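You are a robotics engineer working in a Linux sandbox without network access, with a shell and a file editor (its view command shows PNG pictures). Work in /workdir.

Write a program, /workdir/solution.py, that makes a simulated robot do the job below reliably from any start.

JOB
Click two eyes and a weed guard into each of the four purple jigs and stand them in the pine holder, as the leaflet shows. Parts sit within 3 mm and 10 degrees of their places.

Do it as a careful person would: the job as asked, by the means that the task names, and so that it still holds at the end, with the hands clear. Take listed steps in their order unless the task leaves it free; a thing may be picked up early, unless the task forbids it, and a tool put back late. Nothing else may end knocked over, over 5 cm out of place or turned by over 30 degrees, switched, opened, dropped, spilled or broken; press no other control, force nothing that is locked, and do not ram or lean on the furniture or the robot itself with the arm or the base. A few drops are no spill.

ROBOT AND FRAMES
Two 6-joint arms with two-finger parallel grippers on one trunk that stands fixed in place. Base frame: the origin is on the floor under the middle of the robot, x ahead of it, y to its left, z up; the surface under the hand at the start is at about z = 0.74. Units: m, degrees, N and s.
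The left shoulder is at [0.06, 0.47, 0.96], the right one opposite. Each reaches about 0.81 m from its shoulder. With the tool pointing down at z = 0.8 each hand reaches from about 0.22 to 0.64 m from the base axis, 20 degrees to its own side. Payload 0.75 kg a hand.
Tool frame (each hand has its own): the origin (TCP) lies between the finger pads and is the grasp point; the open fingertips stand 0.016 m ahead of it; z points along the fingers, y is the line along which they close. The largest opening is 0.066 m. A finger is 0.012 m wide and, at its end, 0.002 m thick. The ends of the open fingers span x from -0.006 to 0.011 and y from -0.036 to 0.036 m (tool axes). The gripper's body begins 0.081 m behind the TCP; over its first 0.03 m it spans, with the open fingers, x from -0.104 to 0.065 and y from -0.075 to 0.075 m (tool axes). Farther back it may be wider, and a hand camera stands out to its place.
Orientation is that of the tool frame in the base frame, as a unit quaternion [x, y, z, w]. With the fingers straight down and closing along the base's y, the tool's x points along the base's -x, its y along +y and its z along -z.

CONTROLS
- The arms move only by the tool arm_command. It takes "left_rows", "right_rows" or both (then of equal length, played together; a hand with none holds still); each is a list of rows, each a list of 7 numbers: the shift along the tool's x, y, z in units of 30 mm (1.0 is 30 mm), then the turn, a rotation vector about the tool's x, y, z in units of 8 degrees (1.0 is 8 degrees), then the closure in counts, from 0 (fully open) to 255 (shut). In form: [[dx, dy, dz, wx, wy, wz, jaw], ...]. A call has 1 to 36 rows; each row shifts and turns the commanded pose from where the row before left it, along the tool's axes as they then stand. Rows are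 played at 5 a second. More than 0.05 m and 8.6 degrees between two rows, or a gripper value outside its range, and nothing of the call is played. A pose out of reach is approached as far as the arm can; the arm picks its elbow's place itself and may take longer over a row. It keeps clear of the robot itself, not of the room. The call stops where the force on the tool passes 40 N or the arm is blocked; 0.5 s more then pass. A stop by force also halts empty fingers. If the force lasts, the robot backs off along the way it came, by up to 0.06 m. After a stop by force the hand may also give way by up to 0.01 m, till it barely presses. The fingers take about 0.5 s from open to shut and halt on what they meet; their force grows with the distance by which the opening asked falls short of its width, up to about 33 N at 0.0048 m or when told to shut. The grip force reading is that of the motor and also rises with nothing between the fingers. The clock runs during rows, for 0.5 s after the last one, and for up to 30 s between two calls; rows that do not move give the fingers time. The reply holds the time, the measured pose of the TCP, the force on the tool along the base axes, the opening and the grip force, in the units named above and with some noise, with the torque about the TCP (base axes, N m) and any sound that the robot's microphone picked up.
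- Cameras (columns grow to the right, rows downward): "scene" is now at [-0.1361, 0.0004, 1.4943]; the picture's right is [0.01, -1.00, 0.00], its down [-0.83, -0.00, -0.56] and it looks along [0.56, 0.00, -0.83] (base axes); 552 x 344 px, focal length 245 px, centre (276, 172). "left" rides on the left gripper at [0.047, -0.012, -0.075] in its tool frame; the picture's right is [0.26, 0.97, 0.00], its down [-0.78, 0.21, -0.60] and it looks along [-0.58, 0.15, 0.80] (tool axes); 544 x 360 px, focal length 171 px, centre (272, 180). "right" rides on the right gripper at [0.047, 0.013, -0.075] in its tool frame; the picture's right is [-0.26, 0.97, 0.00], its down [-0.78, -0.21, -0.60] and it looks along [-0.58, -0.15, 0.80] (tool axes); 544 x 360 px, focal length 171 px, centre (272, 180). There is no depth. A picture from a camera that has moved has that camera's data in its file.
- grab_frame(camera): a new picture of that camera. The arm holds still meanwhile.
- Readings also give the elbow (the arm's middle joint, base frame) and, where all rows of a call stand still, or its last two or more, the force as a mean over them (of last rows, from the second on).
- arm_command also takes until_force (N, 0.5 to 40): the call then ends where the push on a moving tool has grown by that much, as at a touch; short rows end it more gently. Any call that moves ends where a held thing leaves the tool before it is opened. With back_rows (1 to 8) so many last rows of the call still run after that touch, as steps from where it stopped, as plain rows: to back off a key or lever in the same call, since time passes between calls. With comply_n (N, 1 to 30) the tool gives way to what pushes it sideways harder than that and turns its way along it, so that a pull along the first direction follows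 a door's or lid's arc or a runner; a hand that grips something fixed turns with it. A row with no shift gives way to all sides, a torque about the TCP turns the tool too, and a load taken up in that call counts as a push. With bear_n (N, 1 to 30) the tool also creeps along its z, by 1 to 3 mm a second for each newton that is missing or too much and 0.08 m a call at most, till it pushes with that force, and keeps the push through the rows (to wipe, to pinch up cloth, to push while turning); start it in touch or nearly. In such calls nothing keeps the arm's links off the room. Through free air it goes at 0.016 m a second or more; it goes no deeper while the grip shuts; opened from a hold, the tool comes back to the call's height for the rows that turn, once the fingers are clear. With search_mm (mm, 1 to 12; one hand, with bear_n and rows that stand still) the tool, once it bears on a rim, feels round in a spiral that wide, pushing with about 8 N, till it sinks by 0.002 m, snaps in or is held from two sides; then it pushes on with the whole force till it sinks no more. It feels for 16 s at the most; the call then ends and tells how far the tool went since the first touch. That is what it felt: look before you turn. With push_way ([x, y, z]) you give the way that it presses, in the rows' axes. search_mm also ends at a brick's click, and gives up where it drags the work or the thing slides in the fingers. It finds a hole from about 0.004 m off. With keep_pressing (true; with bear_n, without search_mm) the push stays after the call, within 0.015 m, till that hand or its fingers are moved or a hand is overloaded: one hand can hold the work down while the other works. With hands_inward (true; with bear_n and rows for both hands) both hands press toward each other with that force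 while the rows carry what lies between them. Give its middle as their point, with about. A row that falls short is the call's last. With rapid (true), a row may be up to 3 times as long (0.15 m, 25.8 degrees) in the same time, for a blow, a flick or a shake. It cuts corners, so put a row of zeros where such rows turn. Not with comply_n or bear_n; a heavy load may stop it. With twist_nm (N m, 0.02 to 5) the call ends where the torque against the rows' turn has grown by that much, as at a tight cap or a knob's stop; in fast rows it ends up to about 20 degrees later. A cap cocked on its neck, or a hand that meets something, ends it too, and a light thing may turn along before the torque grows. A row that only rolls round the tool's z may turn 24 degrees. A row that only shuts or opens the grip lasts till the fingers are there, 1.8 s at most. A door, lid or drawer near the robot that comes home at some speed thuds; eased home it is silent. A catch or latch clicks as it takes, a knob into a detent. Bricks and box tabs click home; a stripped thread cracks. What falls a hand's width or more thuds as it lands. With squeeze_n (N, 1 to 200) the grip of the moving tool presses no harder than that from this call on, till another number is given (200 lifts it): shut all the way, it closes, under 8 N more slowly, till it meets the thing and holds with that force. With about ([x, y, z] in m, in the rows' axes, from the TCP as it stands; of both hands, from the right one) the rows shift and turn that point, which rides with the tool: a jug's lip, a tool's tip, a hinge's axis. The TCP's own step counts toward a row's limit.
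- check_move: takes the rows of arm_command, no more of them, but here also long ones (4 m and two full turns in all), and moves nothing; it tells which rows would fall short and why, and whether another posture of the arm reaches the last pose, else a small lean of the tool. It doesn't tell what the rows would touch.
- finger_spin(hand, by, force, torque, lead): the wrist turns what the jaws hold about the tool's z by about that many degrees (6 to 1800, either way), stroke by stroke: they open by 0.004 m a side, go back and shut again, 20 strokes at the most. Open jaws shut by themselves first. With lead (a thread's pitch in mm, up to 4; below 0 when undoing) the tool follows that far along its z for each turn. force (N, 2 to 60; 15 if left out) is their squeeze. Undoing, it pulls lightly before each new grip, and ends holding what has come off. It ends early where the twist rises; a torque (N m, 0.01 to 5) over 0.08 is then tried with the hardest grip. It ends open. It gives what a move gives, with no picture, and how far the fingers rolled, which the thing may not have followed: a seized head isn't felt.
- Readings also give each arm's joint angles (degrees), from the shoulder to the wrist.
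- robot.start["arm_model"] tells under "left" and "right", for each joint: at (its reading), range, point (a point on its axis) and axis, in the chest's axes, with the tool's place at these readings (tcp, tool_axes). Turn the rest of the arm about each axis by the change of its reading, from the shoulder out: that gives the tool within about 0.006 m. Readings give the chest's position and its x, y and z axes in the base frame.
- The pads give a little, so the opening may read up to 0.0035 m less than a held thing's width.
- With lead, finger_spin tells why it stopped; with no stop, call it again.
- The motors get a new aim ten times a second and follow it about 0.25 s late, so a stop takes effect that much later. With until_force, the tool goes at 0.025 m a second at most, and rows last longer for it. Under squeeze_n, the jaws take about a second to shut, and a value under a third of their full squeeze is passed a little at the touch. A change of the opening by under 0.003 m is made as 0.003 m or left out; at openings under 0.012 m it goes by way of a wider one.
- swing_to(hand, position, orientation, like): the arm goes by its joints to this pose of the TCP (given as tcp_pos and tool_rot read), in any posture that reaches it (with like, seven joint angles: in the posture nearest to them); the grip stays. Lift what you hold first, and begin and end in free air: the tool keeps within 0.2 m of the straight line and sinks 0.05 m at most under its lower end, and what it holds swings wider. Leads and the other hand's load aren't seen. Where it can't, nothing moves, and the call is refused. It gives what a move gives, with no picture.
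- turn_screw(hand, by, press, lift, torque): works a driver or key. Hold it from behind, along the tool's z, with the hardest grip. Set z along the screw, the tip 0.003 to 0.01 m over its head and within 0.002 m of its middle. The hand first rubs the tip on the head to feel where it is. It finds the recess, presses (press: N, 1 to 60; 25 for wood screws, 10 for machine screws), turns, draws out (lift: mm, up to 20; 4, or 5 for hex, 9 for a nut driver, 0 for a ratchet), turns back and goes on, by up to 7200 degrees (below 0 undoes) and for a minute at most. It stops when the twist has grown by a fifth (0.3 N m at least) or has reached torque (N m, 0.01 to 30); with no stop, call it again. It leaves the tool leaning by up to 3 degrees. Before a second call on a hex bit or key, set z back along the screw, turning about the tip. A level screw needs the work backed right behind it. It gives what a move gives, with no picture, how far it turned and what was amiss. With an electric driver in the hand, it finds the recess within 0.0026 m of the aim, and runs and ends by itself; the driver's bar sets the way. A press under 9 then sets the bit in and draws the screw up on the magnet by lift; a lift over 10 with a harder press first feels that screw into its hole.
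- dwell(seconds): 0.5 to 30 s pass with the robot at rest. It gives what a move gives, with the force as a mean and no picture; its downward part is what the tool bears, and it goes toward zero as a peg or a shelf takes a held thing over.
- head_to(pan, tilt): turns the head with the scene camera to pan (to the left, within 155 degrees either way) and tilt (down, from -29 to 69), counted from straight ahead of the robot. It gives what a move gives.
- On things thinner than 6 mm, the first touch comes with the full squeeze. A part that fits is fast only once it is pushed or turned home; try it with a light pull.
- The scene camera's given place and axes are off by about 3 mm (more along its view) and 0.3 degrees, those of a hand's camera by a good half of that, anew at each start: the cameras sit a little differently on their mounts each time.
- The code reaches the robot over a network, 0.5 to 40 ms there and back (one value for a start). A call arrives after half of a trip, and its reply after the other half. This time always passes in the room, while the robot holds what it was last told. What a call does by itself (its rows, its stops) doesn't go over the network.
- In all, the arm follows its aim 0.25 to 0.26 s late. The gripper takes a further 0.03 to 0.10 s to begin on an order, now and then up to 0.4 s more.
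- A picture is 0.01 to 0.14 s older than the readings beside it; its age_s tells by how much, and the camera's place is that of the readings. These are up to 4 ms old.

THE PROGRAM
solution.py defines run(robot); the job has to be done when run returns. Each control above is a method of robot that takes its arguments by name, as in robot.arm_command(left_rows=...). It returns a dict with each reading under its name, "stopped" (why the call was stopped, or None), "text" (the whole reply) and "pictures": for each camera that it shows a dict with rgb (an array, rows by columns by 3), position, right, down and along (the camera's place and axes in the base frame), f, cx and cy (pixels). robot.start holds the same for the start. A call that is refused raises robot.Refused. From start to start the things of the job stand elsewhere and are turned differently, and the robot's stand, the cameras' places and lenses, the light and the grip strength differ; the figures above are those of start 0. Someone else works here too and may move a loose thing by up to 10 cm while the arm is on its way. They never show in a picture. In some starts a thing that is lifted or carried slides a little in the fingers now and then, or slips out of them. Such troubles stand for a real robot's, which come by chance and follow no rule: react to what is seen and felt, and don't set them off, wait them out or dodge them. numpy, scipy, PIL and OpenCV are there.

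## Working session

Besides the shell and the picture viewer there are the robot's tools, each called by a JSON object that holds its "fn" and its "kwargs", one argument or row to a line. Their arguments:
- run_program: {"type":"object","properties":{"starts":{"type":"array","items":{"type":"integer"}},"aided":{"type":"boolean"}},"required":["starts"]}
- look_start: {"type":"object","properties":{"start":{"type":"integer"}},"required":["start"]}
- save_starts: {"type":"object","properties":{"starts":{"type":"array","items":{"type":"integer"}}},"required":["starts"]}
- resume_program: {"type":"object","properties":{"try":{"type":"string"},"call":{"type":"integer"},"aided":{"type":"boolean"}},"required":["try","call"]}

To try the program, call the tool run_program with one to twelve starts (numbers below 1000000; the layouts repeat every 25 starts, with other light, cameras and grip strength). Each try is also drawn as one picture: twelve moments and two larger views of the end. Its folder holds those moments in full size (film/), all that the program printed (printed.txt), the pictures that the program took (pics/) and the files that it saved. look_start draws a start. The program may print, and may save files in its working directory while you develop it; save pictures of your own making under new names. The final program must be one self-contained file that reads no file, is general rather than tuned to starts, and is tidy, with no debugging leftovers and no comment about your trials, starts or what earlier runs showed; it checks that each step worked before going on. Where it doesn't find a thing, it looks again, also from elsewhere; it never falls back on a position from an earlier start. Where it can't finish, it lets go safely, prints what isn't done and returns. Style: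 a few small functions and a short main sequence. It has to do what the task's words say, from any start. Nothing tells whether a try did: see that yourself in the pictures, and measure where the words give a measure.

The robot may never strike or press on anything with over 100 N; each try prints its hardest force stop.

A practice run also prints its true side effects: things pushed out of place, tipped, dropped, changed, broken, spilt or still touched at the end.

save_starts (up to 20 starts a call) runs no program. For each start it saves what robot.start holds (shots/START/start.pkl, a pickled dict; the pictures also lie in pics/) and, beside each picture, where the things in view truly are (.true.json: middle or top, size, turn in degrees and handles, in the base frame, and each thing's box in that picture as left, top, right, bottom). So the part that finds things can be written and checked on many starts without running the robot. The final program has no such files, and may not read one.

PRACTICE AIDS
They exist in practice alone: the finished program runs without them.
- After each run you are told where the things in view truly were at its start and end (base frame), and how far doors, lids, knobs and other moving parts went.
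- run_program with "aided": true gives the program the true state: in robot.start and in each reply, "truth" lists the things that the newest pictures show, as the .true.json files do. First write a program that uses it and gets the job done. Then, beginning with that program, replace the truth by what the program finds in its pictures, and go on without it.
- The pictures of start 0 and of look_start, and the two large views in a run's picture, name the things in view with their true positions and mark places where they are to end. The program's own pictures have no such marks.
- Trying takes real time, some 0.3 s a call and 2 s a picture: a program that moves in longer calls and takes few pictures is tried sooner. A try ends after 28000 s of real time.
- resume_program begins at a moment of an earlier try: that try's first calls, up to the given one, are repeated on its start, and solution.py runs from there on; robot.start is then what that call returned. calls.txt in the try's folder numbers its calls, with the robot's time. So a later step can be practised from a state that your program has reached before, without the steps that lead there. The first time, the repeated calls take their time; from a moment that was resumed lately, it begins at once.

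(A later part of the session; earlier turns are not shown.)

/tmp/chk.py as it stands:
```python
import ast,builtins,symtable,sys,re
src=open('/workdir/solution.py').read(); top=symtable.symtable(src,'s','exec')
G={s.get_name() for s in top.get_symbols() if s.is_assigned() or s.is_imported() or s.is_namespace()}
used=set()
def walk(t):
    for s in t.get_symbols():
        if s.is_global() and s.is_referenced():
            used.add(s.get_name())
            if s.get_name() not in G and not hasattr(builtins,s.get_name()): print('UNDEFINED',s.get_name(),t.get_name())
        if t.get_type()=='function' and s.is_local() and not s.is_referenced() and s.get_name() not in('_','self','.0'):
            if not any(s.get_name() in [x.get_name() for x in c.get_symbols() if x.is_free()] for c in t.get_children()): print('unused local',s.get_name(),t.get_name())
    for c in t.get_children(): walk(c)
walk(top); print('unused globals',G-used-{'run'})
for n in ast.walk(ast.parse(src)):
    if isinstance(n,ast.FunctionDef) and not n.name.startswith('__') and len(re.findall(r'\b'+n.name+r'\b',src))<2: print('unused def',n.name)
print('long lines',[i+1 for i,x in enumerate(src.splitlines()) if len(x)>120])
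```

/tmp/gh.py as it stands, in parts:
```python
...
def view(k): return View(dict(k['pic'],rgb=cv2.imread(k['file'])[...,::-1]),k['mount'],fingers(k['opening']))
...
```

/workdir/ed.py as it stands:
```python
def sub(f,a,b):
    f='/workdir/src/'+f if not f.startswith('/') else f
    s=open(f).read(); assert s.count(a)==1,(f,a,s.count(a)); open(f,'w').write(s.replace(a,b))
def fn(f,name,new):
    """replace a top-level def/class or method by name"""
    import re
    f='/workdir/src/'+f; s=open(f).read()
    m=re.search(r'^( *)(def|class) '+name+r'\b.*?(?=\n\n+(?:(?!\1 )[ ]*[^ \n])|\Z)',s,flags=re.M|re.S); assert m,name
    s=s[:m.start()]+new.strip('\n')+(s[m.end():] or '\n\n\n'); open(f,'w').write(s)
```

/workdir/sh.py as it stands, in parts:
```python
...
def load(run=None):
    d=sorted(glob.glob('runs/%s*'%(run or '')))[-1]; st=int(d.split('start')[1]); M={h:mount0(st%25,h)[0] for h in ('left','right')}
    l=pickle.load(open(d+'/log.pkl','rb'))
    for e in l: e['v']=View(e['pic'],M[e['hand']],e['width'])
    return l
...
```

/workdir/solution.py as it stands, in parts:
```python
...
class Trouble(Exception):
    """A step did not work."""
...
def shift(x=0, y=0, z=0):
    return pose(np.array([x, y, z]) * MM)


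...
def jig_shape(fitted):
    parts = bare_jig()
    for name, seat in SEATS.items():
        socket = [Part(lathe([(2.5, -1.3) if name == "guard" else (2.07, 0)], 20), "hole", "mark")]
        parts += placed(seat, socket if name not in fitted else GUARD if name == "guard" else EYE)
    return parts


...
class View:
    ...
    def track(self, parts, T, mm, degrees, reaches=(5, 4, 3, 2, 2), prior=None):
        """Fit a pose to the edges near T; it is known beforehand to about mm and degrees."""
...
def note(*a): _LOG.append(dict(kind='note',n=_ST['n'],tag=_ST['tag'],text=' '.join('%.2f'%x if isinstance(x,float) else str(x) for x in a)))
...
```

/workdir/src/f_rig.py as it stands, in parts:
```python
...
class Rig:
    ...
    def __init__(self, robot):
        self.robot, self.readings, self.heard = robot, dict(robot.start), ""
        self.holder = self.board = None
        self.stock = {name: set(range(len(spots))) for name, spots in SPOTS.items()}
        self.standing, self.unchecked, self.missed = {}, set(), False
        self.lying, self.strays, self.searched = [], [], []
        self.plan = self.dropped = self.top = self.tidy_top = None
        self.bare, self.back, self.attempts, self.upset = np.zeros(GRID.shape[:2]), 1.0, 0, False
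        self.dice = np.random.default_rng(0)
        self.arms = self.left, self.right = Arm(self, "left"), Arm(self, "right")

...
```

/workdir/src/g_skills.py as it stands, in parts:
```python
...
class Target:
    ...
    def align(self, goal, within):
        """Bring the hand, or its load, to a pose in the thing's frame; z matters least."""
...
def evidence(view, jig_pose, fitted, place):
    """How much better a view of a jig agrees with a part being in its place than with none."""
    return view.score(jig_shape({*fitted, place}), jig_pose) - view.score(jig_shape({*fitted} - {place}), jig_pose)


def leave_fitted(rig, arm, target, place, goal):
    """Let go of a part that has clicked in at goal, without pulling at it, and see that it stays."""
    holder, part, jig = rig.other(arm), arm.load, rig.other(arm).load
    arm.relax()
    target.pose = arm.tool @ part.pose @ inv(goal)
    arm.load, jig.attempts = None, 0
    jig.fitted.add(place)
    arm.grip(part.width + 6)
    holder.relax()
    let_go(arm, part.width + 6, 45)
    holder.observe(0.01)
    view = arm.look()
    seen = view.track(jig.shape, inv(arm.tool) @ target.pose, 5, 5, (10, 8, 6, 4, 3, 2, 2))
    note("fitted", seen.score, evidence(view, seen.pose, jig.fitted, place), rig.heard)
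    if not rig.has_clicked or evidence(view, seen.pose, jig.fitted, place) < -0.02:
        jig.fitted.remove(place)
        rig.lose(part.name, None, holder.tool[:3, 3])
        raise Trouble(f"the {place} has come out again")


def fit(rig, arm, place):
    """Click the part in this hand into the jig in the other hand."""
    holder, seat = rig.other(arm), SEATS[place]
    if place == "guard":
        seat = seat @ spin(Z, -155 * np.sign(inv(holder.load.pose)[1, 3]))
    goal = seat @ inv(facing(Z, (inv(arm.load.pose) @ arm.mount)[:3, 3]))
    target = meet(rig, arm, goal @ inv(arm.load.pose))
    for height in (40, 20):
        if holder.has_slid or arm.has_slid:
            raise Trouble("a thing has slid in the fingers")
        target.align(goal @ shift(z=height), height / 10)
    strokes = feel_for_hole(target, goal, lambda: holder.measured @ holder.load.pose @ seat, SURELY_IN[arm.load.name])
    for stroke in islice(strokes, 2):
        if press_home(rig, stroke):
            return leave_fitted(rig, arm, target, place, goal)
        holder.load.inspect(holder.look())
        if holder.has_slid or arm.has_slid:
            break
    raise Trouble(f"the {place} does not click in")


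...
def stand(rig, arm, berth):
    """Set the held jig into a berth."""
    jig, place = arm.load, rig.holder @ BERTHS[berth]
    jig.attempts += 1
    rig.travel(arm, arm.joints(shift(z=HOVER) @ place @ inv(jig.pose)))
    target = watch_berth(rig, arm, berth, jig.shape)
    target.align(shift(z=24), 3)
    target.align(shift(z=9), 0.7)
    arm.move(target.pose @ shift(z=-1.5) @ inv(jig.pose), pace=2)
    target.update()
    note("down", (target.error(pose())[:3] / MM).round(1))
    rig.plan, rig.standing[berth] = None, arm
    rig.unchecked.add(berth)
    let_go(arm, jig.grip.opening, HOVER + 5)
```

```bash
cd /workdir; cat src/a_geo.py src/b_arm.py; cat mk.py; cat /tmp/ev.py
```

```text
"""Clicks two eyes and a weed guard into each of four jigs and stands them in the holder.

The left hand holds a jig in the air while the right hand presses the parts in. The arms are
soft and read their pose only roughly, so every approach is steered by the hand's own camera.
Poses are 4x4 matrices in metres; shapes and grips are written in millimetres.
"""
from collections import namedtuple
from contextlib import suppress
from functools import cache
from itertools import islice, permutations, product

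import cv2
import numpy as np
from numpy.linalg import inv, norm, solve
from scipy.spatial.distance import cdist
from scipy.spatial.transform import Rotation

MM = 1e-3
X, Y, Z = np.eye(3)
rad = np.radians


class Trouble(Exception):
    """A step did not work."""


class OutOfReach(Trouble):
    """No posture of the arm does what is asked."""


class Stuck(Trouble):
    """The job cannot go on."""


class Parted(Trouble):
    """A move has ended where something left the fingers."""


class Missed(Trouble):
    """The fingers did not close on what they should have."""


# ---------------------------------------------------------------- geometry

def unit(v):
    return v / (norm(v, axis=-1, keepdims=True) + 1e-12)


def turn(axis, angle):
    """Rotation matrices about an axis, for one angle or an array of them."""
    K, angle = np.cross(np.eye(3), axis), np.asarray(angle)[..., None, None]
    return np.eye(3) + np.sin(angle) * K + (1 - np.cos(angle)) * K @ K


def pose(place=(0, 0, 0), axes=np.eye(3)):
    place = np.asarray(place, float)
    T = np.zeros(np.broadcast_shapes(place.shape[:-1], axes.shape[:-2]) + (4, 4))
    T[..., :3, :3], T[..., :3, 3], T[..., 3, 3] = axes, place, 1
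    return T


def shift(x=0, y=0, z=0):
    return pose(np.array([x, y, z]) * MM)


def spin(axis, degrees):
    return pose(axes=turn(axis, rad(degrees)))


def facing(z, x):
    """The orientation with this z axis whose x axis is as near as possible to x."""
    z = unit(z)
    y = unit(np.cross(z, x))
    return pose(axes=np.stack([np.cross(y, z), y, z], -1))


def apply(T, points):
    return points @ np.swapaxes(T[..., :3, :3], -1, -2) + T[..., None, :3, 3]


def gap(A, B):
    """Shift and rotation vector that lead from pose A to pose B."""
    twist = Rotation.from_matrix(B[..., :3, :3] @ A[:3, :3].T).as_rotvec()
    return np.concatenate([B[..., :3, 3] - A[:3, 3], twist], -1)


def step(A, d):
    return pose(A[:3, 3] + d[..., :3], Rotation.from_rotvec(d[..., 3:]).as_matrix() @ A[:3, :3])


def line(A, B, metres, degrees):
    """Evenly spaced poses from A (left out) to B, no farther apart than given."""
    d = gap(A, B)
    count = int(max(norm(d[:3]) / metres, norm(d[3:]) / rad(degrees))) + 1
    return step(A, np.outer(np.arange(1, count + 1) / count, d))


def off(A, B):
    """How far two poses are apart, in millimetres and degrees."""
    d = gap(A, B)
    return norm(d[:3]) / MM, np.degrees(norm(d[3:]))


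def balls(T, table):
    """Rows of x, y, z and radius in millimetres, placed at T, in metres."""
    centres = apply(T, table[:, :3] * MM)
    radii = np.broadcast_to(table[:, 3:] * MM, centres.shape[:-1] + (1,))
    return np.concatenate([centres, radii], -1)


def distance(a, b):
    """The least gap between two sets of balls."""
    a, b = a.reshape(-1, 4), b.reshape(-1, 4)
    return (cdist(a[:, :3], b[:, :3]) - a[:, 3:] - b[:, 3]).min(initial=1.0)


# ---------------------------------------------------------------- arms

UPPER_ARM, FOREARM, HAND = np.array([0.05955, 0, 0.3]), 0.3, 0.1997
FLANGE = np.array([[0, 0, 1], [0, 1, 0], [-1, 0, 0]])
HARD_LIMITS = rad([[-120, -100, 12, -174, 5, -174], [120, 69, 175, 174, 120, 174]])
EASY_LIMITS = rad([[-100, -60, 24, -162, 10, -162], [100, 68, 145, 162, 104, 162]])
VIA_LIMITS = rad([[-100, -60, 48, -162, 10, -162], [100, 68, 145, 162, 104, 162]])
REST, TUCKED = rad([[0, 20, 85, 0, 70, 0], [0, -5, 100, 0, 75, 0]])
GRIPPER = np.array([[x, y, -99, 19] for x in (-12, 10) for y in (-60, -30, 0, 30, 60)]
                   + [[-82, 0, -105, 31], [-48, 0, -115, 25], [50, 0, -90, 21],
                      [0, 0, -135, 38], [0, 0, -170, 33], [0, 0, -205, 40]])
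FINGER_BALLS = np.array([[3, 2, 9, 6], [2, 6, -8, 12], [0, 14, -30, 19], [0, 18, -60, 24]])
READING_NOISE = np.diag(np.repeat([2e-4, rad(0.2)], 3) ** 2)
FRICTION_NOISE = np.diag(np.tile(rad([0.03, 0.2, 0.1, 0.05, 0.05, 0.05]), 2) ** 2)
STOP_NOISE = np.diag(rad([0.08, 0.1, 0.1, 0.15, 0.15, 0.15]) ** 2)


def hand_balls(opening):
    finger = FINGER_BALLS + [0, opening / 2, 0, 0]
    return np.vstack([GRIPPER, finger, finger * [1, -1, 1, 1]])


def strain(q):
    """A cost that grows toward the joints' limits and the end of the reach, and is infinite beyond."""
    room = np.minimum(q - EASY_LIMITS[0], EASY_LIMITS[1] - q)
    cost = np.exp(-np.abs(room) / rad(18)).sum(-1) + 12 * np.maximum(q[..., 1] - rad(58), 0)
    return np.where((room > 0).all(-1), cost, np.inf)


class Arm:
    """One arm: its kinematics, and moves that make up for sag and joint friction.

    A Kalman filter follows the joints and, for each joint and direction, the further lead
    that the command needs over them.
    """

    def __init__(self, rig, name):
        self.rig, self.name = rig, name
        self.shoulder = np.array([0.06, 0.47 if name == "left" else -0.47, 0.96])
        self.jaw, self.load, self.engaged = 0.0, None, False
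        self.mount = calibrate(rig.robot.start["pictures"][name], self.measured, self.opening)
        self.take_hold()
        self.in_the_open = self.q

    def take_hold(self):
        """Command the present pose outright, so that later rows start from a known aim."""
        q = self.joints(self.measured)
        self.aim = q + self.sag(q)[0]
        T = self.links(self.aim)[2]
        self.rig.call("swing_to", hand=self.name, position=T[:3, 3].tolist(),
                      orientation=Rotation.from_matrix(T[:3, :3]).as_quat().tolist(),
                      like=self.rig.readings[self.name + "_joint angles"])
        self.q, self.lead = self.joints(self.measured), np.zeros((2, 6))
        self.spread = np.eye(18) * 1e-3 ** 2
        self.spread[6:, 6:] = FRICTION_NOISE

    @property
    def measured(self):
        read = self.rig.readings
        return pose(read[self.name + "_tcp_pos"],
                    Rotation.from_quat(read[self.name + "_tool_rot"]).as_matrix())

    @property
    def opening(self):
        return self.rig.readings[self.name + "_width"] / MM

    @property
    def force(self):
        return self.rig.readings[self.name + "_ft_force"]

    @property
    def has_lost_load(self):
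        return self.load is not None and self.opening < self.load.grip.width / 2

    @property
    def has_slid(self):
        """Whether the load is no longer safely where it was gripped."""
        mm, degrees = off(pose(GRIP_POINT), self.load.pose @ self.load.grip.pose @ pose(GRIP_POINT))
        return mm > 4.5 or degrees > 15 or abs(self.opening - self.load.width) > 0.6

    @property
    def needs_new_grip(self):
        return self.has_slid or self.load.attempts >= 2

    @property
    def tool(self):
        return self.links(self.q)[2]

    def links(self, q):
        """Elbow, wrist and tool pose at joint angles q."""
        q = np.moveaxis(q, -1, 0)
        elbow = self.shoulder + turn(Z, q[0]) @ turn(Y, q[1]) @ UPPER_ARM
        forearm = turn(Z, q[0]) @ turn(Y, q[1] + q[2] - np.pi / 2)
        wrist = elbow + FOREARM * forearm[..., 0]
        axes = forearm @ turn(X, q[3]) @ turn(Y, q[4]) @ turn(X, q[5]) @ FLANGE
        return elbow, wrist, pose(wrist + HAND * axes[..., 2], axes)

    def joints(self, T):
        """Joint angles for tool poses; the elbow comes out straight where they are too far."""
        w = T[..., :3, 3] - HAND * T[..., :3, 2] - self.shoulder
        upper, bend = norm(UPPER_ARM), np.arctan2(UPPER_ARM[0], UPPER_ARM[2])
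        span = np.clip(norm(w, axis=-1), 0.05, upper + FOREARM - 1e-9)
        rise = np.arccos((upper ** 2 + span ** 2 - FOREARM ** 2) / (2 * upper * span))
        fold = np.arccos((span ** 2 - upper ** 2 - FOREARM ** 2) / (2 * upper * FOREARM))
        yaw = np.arctan2(w[..., 1], w[..., 0])
        lean = np.arctan2(norm(w[..., :2], axis=-1), w[..., 2]) - rise
        M = turn(Y, np.pi / 2 - lean - fold) @ turn(Z, -yaw) @ T[..., :3, :3] @ FLANGE.T
        return np.stack([yaw, lean - bend, fold + bend, np.arctan2(M[..., 1, 0], -M[..., 2, 0]),
                         np.arccos(np.clip(M[..., 0, 0], -1, 1)),
                         np.arctan2(M[..., 0, 1], M[..., 0, 2])], -1)

    def jacobian(self, q):
        return gap(self.links(q)[2], self.links(q + 1e-6 * np.eye(6))[2]).T / 1e-6

    def body(self, q, load):
        """Balls that enclose the arm, and what it carries, at joint angles q."""
        elbow, wrist, tool = self.links(q)
        forearm = np.linspace(elbow, wrist, 7, axis=-2)
        pieces = [np.insert(forearm, 3, 0.035, -1), balls(tool, hand_balls(self.opening))]
        return np.concatenate(pieces + ([balls(tool @ load.pose, load.balls)] if load else []), -2)

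    def sag(self, q):
        """How far the command must lie above the joints, and how far ahead to move them."""
        axes, J = self.links(q)[2][:3, :3], self.jacobian(q)
        at_wrist = J[2] - HAND * np.cross(J[3:].T, axes[:, 2])[:, 2]
        sag = (J[2] * [0, 0.65, 0.75, 2.14, 1, 0] + at_wrist * [0, 2, 0.31, 0, 0, 0]
               - np.cross(J[3:].T, axes[:, 0])[:, 2] * [0, 0, 0, 0.06, 0.16, 0.09])
        sag[1] -= 0.27 * np.sin(q[1] + 0.19)
        return rad(sag), rad([0.16, 0.45 + 1.5 * abs(at_wrist[1]), 0.39, 0.13, 0.23, 0.14])

    def observe(self, looseness=0.0):
        self.spread[:6, :6] += looseness ** 2 * np.eye(6)
        H = np.hstack([self.jacobian(self.q), np.zeros((6, 12))])
        gain = self.spread @ H.T @ inv(H @ self.spread @ H.T + READING_NOISE)
        change = gain @ gap(self.tool, self.measured)
        self.q, self.lead = self.q + change[:6], self.lead + change[6:].reshape(2, 6)
        self.spread -= gain @ H @ self.spread

    def play(self, aims):
        rows, last = [], self.links(self.aim)[2]
        for aim in self.links(np.array(aims))[2]:
            for T in line(last, aim, 0.045, 8):
                d = gap(pose(), inv(last) @ T)
                rows.append([*(d[:3] / 0.03).tolist(), *(d[3:] / rad(8)).tolist(), self.jaw])
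                last = T
        for first in range(0, len(rows), 36):
            reply = self.rig.call("arm_command", **{self.name + "_rows": rows[first:first + 36]})
            if reply["stopped"]:
                for arm in self.rig.arms:
                    arm.take_hold()
                kind = Parted if "left the tool" in reply["stopped"] else Trouble
                raise kind(f"the {self.name} arm was {reply['stopped']}")
        self.aim = aims[-1]
        if any(arm.has_lost_load for arm in self.rig.arms):
            raise Trouble("a thing has slipped out of the fingers")

    def follow(self, path, pressing=False):
        """Go through joint angles. While pressing, q stays the intended posture."""
        aims, way = [], np.zeros(6)
        for before, q in zip([self.q, *path], path):
            way = np.where(np.abs(q - before) > rad(0.015), np.sign(q - before), way)
            sag, friction = self.sag(q)
            slack = q + sag + self.lead.mean(0)
            aims.append(slack + way * (friction + (self.lead[0] - self.lead[1]) / 2))
        self.play(aims + [aims[-1]] * 2 + ([] if pressing else [slack]))
        self.spread[6:, 6:] += FRICTION_NOISE * min(1, 0.02 + np.abs(q - self.q).max())
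        self.q, F = q, np.eye(18)
        for j in np.flatnonzero(way):
            F[j, j], F[j, j + (6 if way[j] > 0 else 12)] = 0, -1
        self.spread = F @ self.spread @ F.T
        self.spread[:6, :6] += STOP_NOISE
        if not pressing:
            self.observe()

    def move(self, T, pace=20, pressing=False):
        """Go straight to a tool pose, at pace millimetres a row."""
        path = self.joints(line(self.tool, T, pace * MM, 6))
        jumps = np.abs(np.diff(np.vstack([self.q, path]), axis=0)).max() > 1
        if jumps or (path < HARD_LIMITS[0]).any() or (path > HARD_LIMITS[1]).any():
            raise OutOfReach(f"the {self.name} arm cannot reach that far")
        self.follow(path, pressing)

    def relax(self):
        """Stop pressing, without pulling: aim at the pose to which the arm has given way."""
        self.q = self.joints(self.measured)
        self.play([self.q + self.sag(self.q)[0] + self.lead.mean(0)] * 3)
        self.observe(0.02)

    def touch_down(self, T, doubt):
        """Sink in steps from above a tool pose to as far below it, or until the hand is borne."""
        for height in range(doubt - 4, -doubt - 1, -4):
            self.move(shift(z=height) @ T, pace=2, pressing=True)
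            if self.force[2] > 12:
                break
        self.relax()

    def settle(self, T, within, tries=3):
        for _ in range(tries):
            self.move(T)
            if off(self.tool, T)[0] < within:
                break

    def grip(self, opening):
        self.jaw = float(np.clip(255 * (1 - opening / 66), 0, 255))
        self.play([self.aim] * 4)

    def look(self):
        picture = self.rig.call("grab_frame", camera=self.name)["pictures"][self.name]
        return View(picture, self.mount, fingers(self.opening))


import glob,sys
s=''.join(open(f).read() for f in sorted(glob.glob('/workdir/src/[a-y]_*.py')))
main=open(sys.argv[1] if len(sys.argv)>1 and sys.argv[1]!='final' else '/workdir/src/z_main.py').read()
if 'final' in sys.argv:
    import re
    s=re.sub(r'^ *note\(.*\n','',s+main,flags=re.M)
else: s+=main+open('/workdir/tail.py').read()
compile(s,'solution.py','exec'); open('/workdir/solution.py','w').write(s); print(len(s.splitlines()),'lines')
import sys; sys.path.insert(0,'/workdir')
from lg import *
from multiprocessing import Pool
def one(d):
    L=Log(d); out=[]
    begins=[e for e in L.log if e['kind']=='note' and e['text']=='begin' and e['tag'].startswith('fit')]
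    for b in begins:
        place=b['tag'].split(',')[1]
        es=[e for e in L.looks if e['n']>b['n'] and e['tag']==b['tag'] and e['fn'] in('find','update') and e['n']<b['n']+14][:2]
        row=[]
        for e in es:
            v=L.view(e); parts=L.parts(e)
            fitted={'left eye' if p.cloud[:,1].mean()>0 else 'right eye' for p in parts if p.tint=='gold'}
            T=v.track(jig_shape(fitted|{place}),e['T'],2,2).pose
            row+=[evidence(v,e['T'],fitted,place),evidence(v,T,fitted,place)]
        if len(row)==4: out.append((d[-12:],b['n'],place,np.array(row)))
    return out
if __name__=='__main__':
    np.set_printoptions(precision=2)
    with Pool(2) as p: R=sum(p.map(one,sorted(glob.glob('/workdir/runs/041_start*')+glob.glob('/workdir/runs/036_start*'))),[])
    for place in SEATS:
        ok=np.array([r[3] for r in R if r[2]==place and r[0][-3:] not in('304','323')])
        print(place,len(ok),'empty: top3',np.sort(ok,0)[-3:].round(2).tolist())
    f=np.array([r[3] for r in R if r[0][-3:] in('304','323') and r[1]>80 and r[2]=='left eye'])
    print(len(f),'filled percentiles 10/25/50',np.percentile(f,[10,25,50],axis=0).round(2).tolist())
```

```bash
cd /workdir; cat > /tmp/e1.py <<'EOF'
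import sys; sys.path.insert(0,'/workdir')
from ed import *
sub('g_skills.py','''def leave_fitted(rig''','''def shows_filled(target, fitted, place):
    """Whether the last look at a jig showed a part in this place."""
    seen = target.view.track(jig_shape({*fitted, place}), inv(target.arm.tool) @ target.pose, 2, 2)
    note("filled", evidence(target.view, seen.pose, fitted, place))
    return evidence(target.view, seen.pose, fitted, place) > 0.035


def leave_fitted(rig''')
sub('g_skills.py','''        target.align(goal @ shift(z=height), height / 10)
    strokes''','''        target.align(goal @ shift(z=height), height / 10)
        if height == 40 and shows_filled(target, holder.load.fitted, place):
            holder.load.fitted.add(place)
            raise Trouble(f"the {place} is in already")
    strokes''')
EOF
python /tmp/e1.py; python mk.py; python /tmp/chk.py; awk 'length>120' solution.py; sed -i "s#glob.glob('/workdir/runs/036_start\*')#glob.glob('/workdir/runs/036_start*')+glob.glob('/workdir/runs/035_start*')#" /tmp/ev.py; time python /tmp/ev.py
```

```text
1942 lines
unused local a lathe
unused local rim slab
unused local z paving
unused local ys paving
unused local T placed
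unused local role placed
unused local opening fingers
unused local hiding edges
unused local i genexpr
unused local pivot regain
unused local taken survey
unused local middle inspect_guard
unused local axes inspect_guard
unused local sight update
unused local doubt surroundings
unused local way nearby
unused local by_head jig_grips
unused local others fetch_jig
unused local jig watch_berth
unused local n0 g
unused globals set()
long lines [898, 987, 1404, 1442, 1721, 1903, 1911, 1912, 1923, 1931]
        note("way", len(path), (arm.links(path)[2][:, 0, 3].min() - self.holder[0, 3]), arm.links(path)[2][:, 2, 3].max()) if arm.load else 0
            note("regain", seen.score, wider.score, np.round(off(self.pose, wider.pose), 1)) if wider.score > seen.score + 0.1 else 0
    note("grip", np.degrees(np.arccos([target.pose[2, 2], -(target.pose @ grip.pose)[2, 2]])).round(), slant(inv(grip.pose)).round(), round(clear_of(grip, target.obstacles) / MM))
        note("push", self.height + beyond, left, norm(self.arm.rig.readings[self.arm.name + "_ft_force"]), self.arm.rig.heard)
        note("view", seen.score, target.best_score, [round(100 * evidence(target.view, seen.pose, SEATS, p)) for p in SEATS])
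def note(*a): _LOG.append(dict(kind='note',n=_ST['n'],tag=_ST['tag'],text=' '.join('%.2f'%x if isinstance(x,float) else str(x) for x in a)))
    e=dict(kind='call',n=_ST['n'],control=control,tag=_ST['tag'],r={k:v for k,v in r.items() if k not in('pictures','text')},extra=[x for x in r['text'].splitlines() if not x.startswith(('left','right','chest','time','head ','stops so far'))])
    if control=='grab_frame': _ST['last']=(_ST['n'],kw['camera']); e['pic']={k:v for k,v in r['pictures'][kw['camera']].items() if k!='rgb'}
            _LOG.append(dict(kind=name,n=_ST['last'][0],hand=h,tag=_ST['tag'],mount=self.mount,screens=[(None,x[1].astype(np.float32),x[2],x[3]) for x in self.screens],parts=_pack(parts),T0=T,T=s.pose,score=s.score,args=a,kw=k,tool=getattr(rig,h).tool if h!='scene' else None,fn=_tb.extract_stack(limit=2)[0].name))
        old=_ST['tag']; _ST['tag']=name+':'+','.join(x if isinstance(x,str) else x.name for x in a if isinstance(x,(str,Arm))); n0=_ST['n']; note('begin')
left eye 138 empty: top3 [[-0.11, -0.1, -0.14, -0.14], [-0.07, -0.09, -0.12, -0.13], [-0.05, -0.09, -0.07, -0.05]]
right eye 138 empty: top3 [[-0.06, -0.04, -0.07, -0.06], [-0.04, -0.04, -0.02, -0.02], [-0.02, -0.02, 0.0, 0.03]]
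guard 141 empty: top3 [[-0.05, -0.01, -0.07, -0.04], [-0.04, -0.01, -0.04, -0.04], [-0.03, 0.03, 0.02, 0.02]]
25 filled percentiles 10/25/50 [[-0.1, 0.01, -0.12, 0.05], [-0.07, 0.07, -0.11, 0.07], [-0.05, 0.09, -0.1, 0.07]]
real	0m16.652s
user	0m29.880s
sys	0m0.317s
```

```bash
cd /workdir; cat > /tmp/e2.py <<'EOF'
import sys; sys.path.insert(0,'/workdir')
from ed import *
sub('g_skills.py','''        if height == 40 and shows_filled(target, holder.load.fitted, place):
            holder.load.fitted.add(place)
            raise Trouble(f"the {place} is in already")
    strokes''','''        if height == 40 and place in rig.tried and shows_filled(target, holder.load.fitted, place):
            holder.load.fitted.add(place)
            raise Trouble(f"the {place} is in already")
    rig.tried.add(place)
    strokes''')
sub('g_skills.py','''    rig.plan, rig.standing[berth] = None, arm
''','''    rig.plan, rig.tried, rig.standing[berth] = None, set(), arm
''')
sub('f_rig.py','''        self.standing, self.unchecked, self.missed = {}, set(), False
''','''        self.standing, self.unchecked, self.tried, self.missed = {}, set(), set(), False
''')
EOF
python /tmp/e2.py; mkdir -p old/src11; cp src/*.py old/src11/; python mk.py; python /tmp/chk.py | tail -3
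```

```text
1943 lines
unused local n0 g
unused globals set()
long lines [898, 987, 1404, 1442, 1722, 1904, 1912, 1913, 1924, 1932]
```

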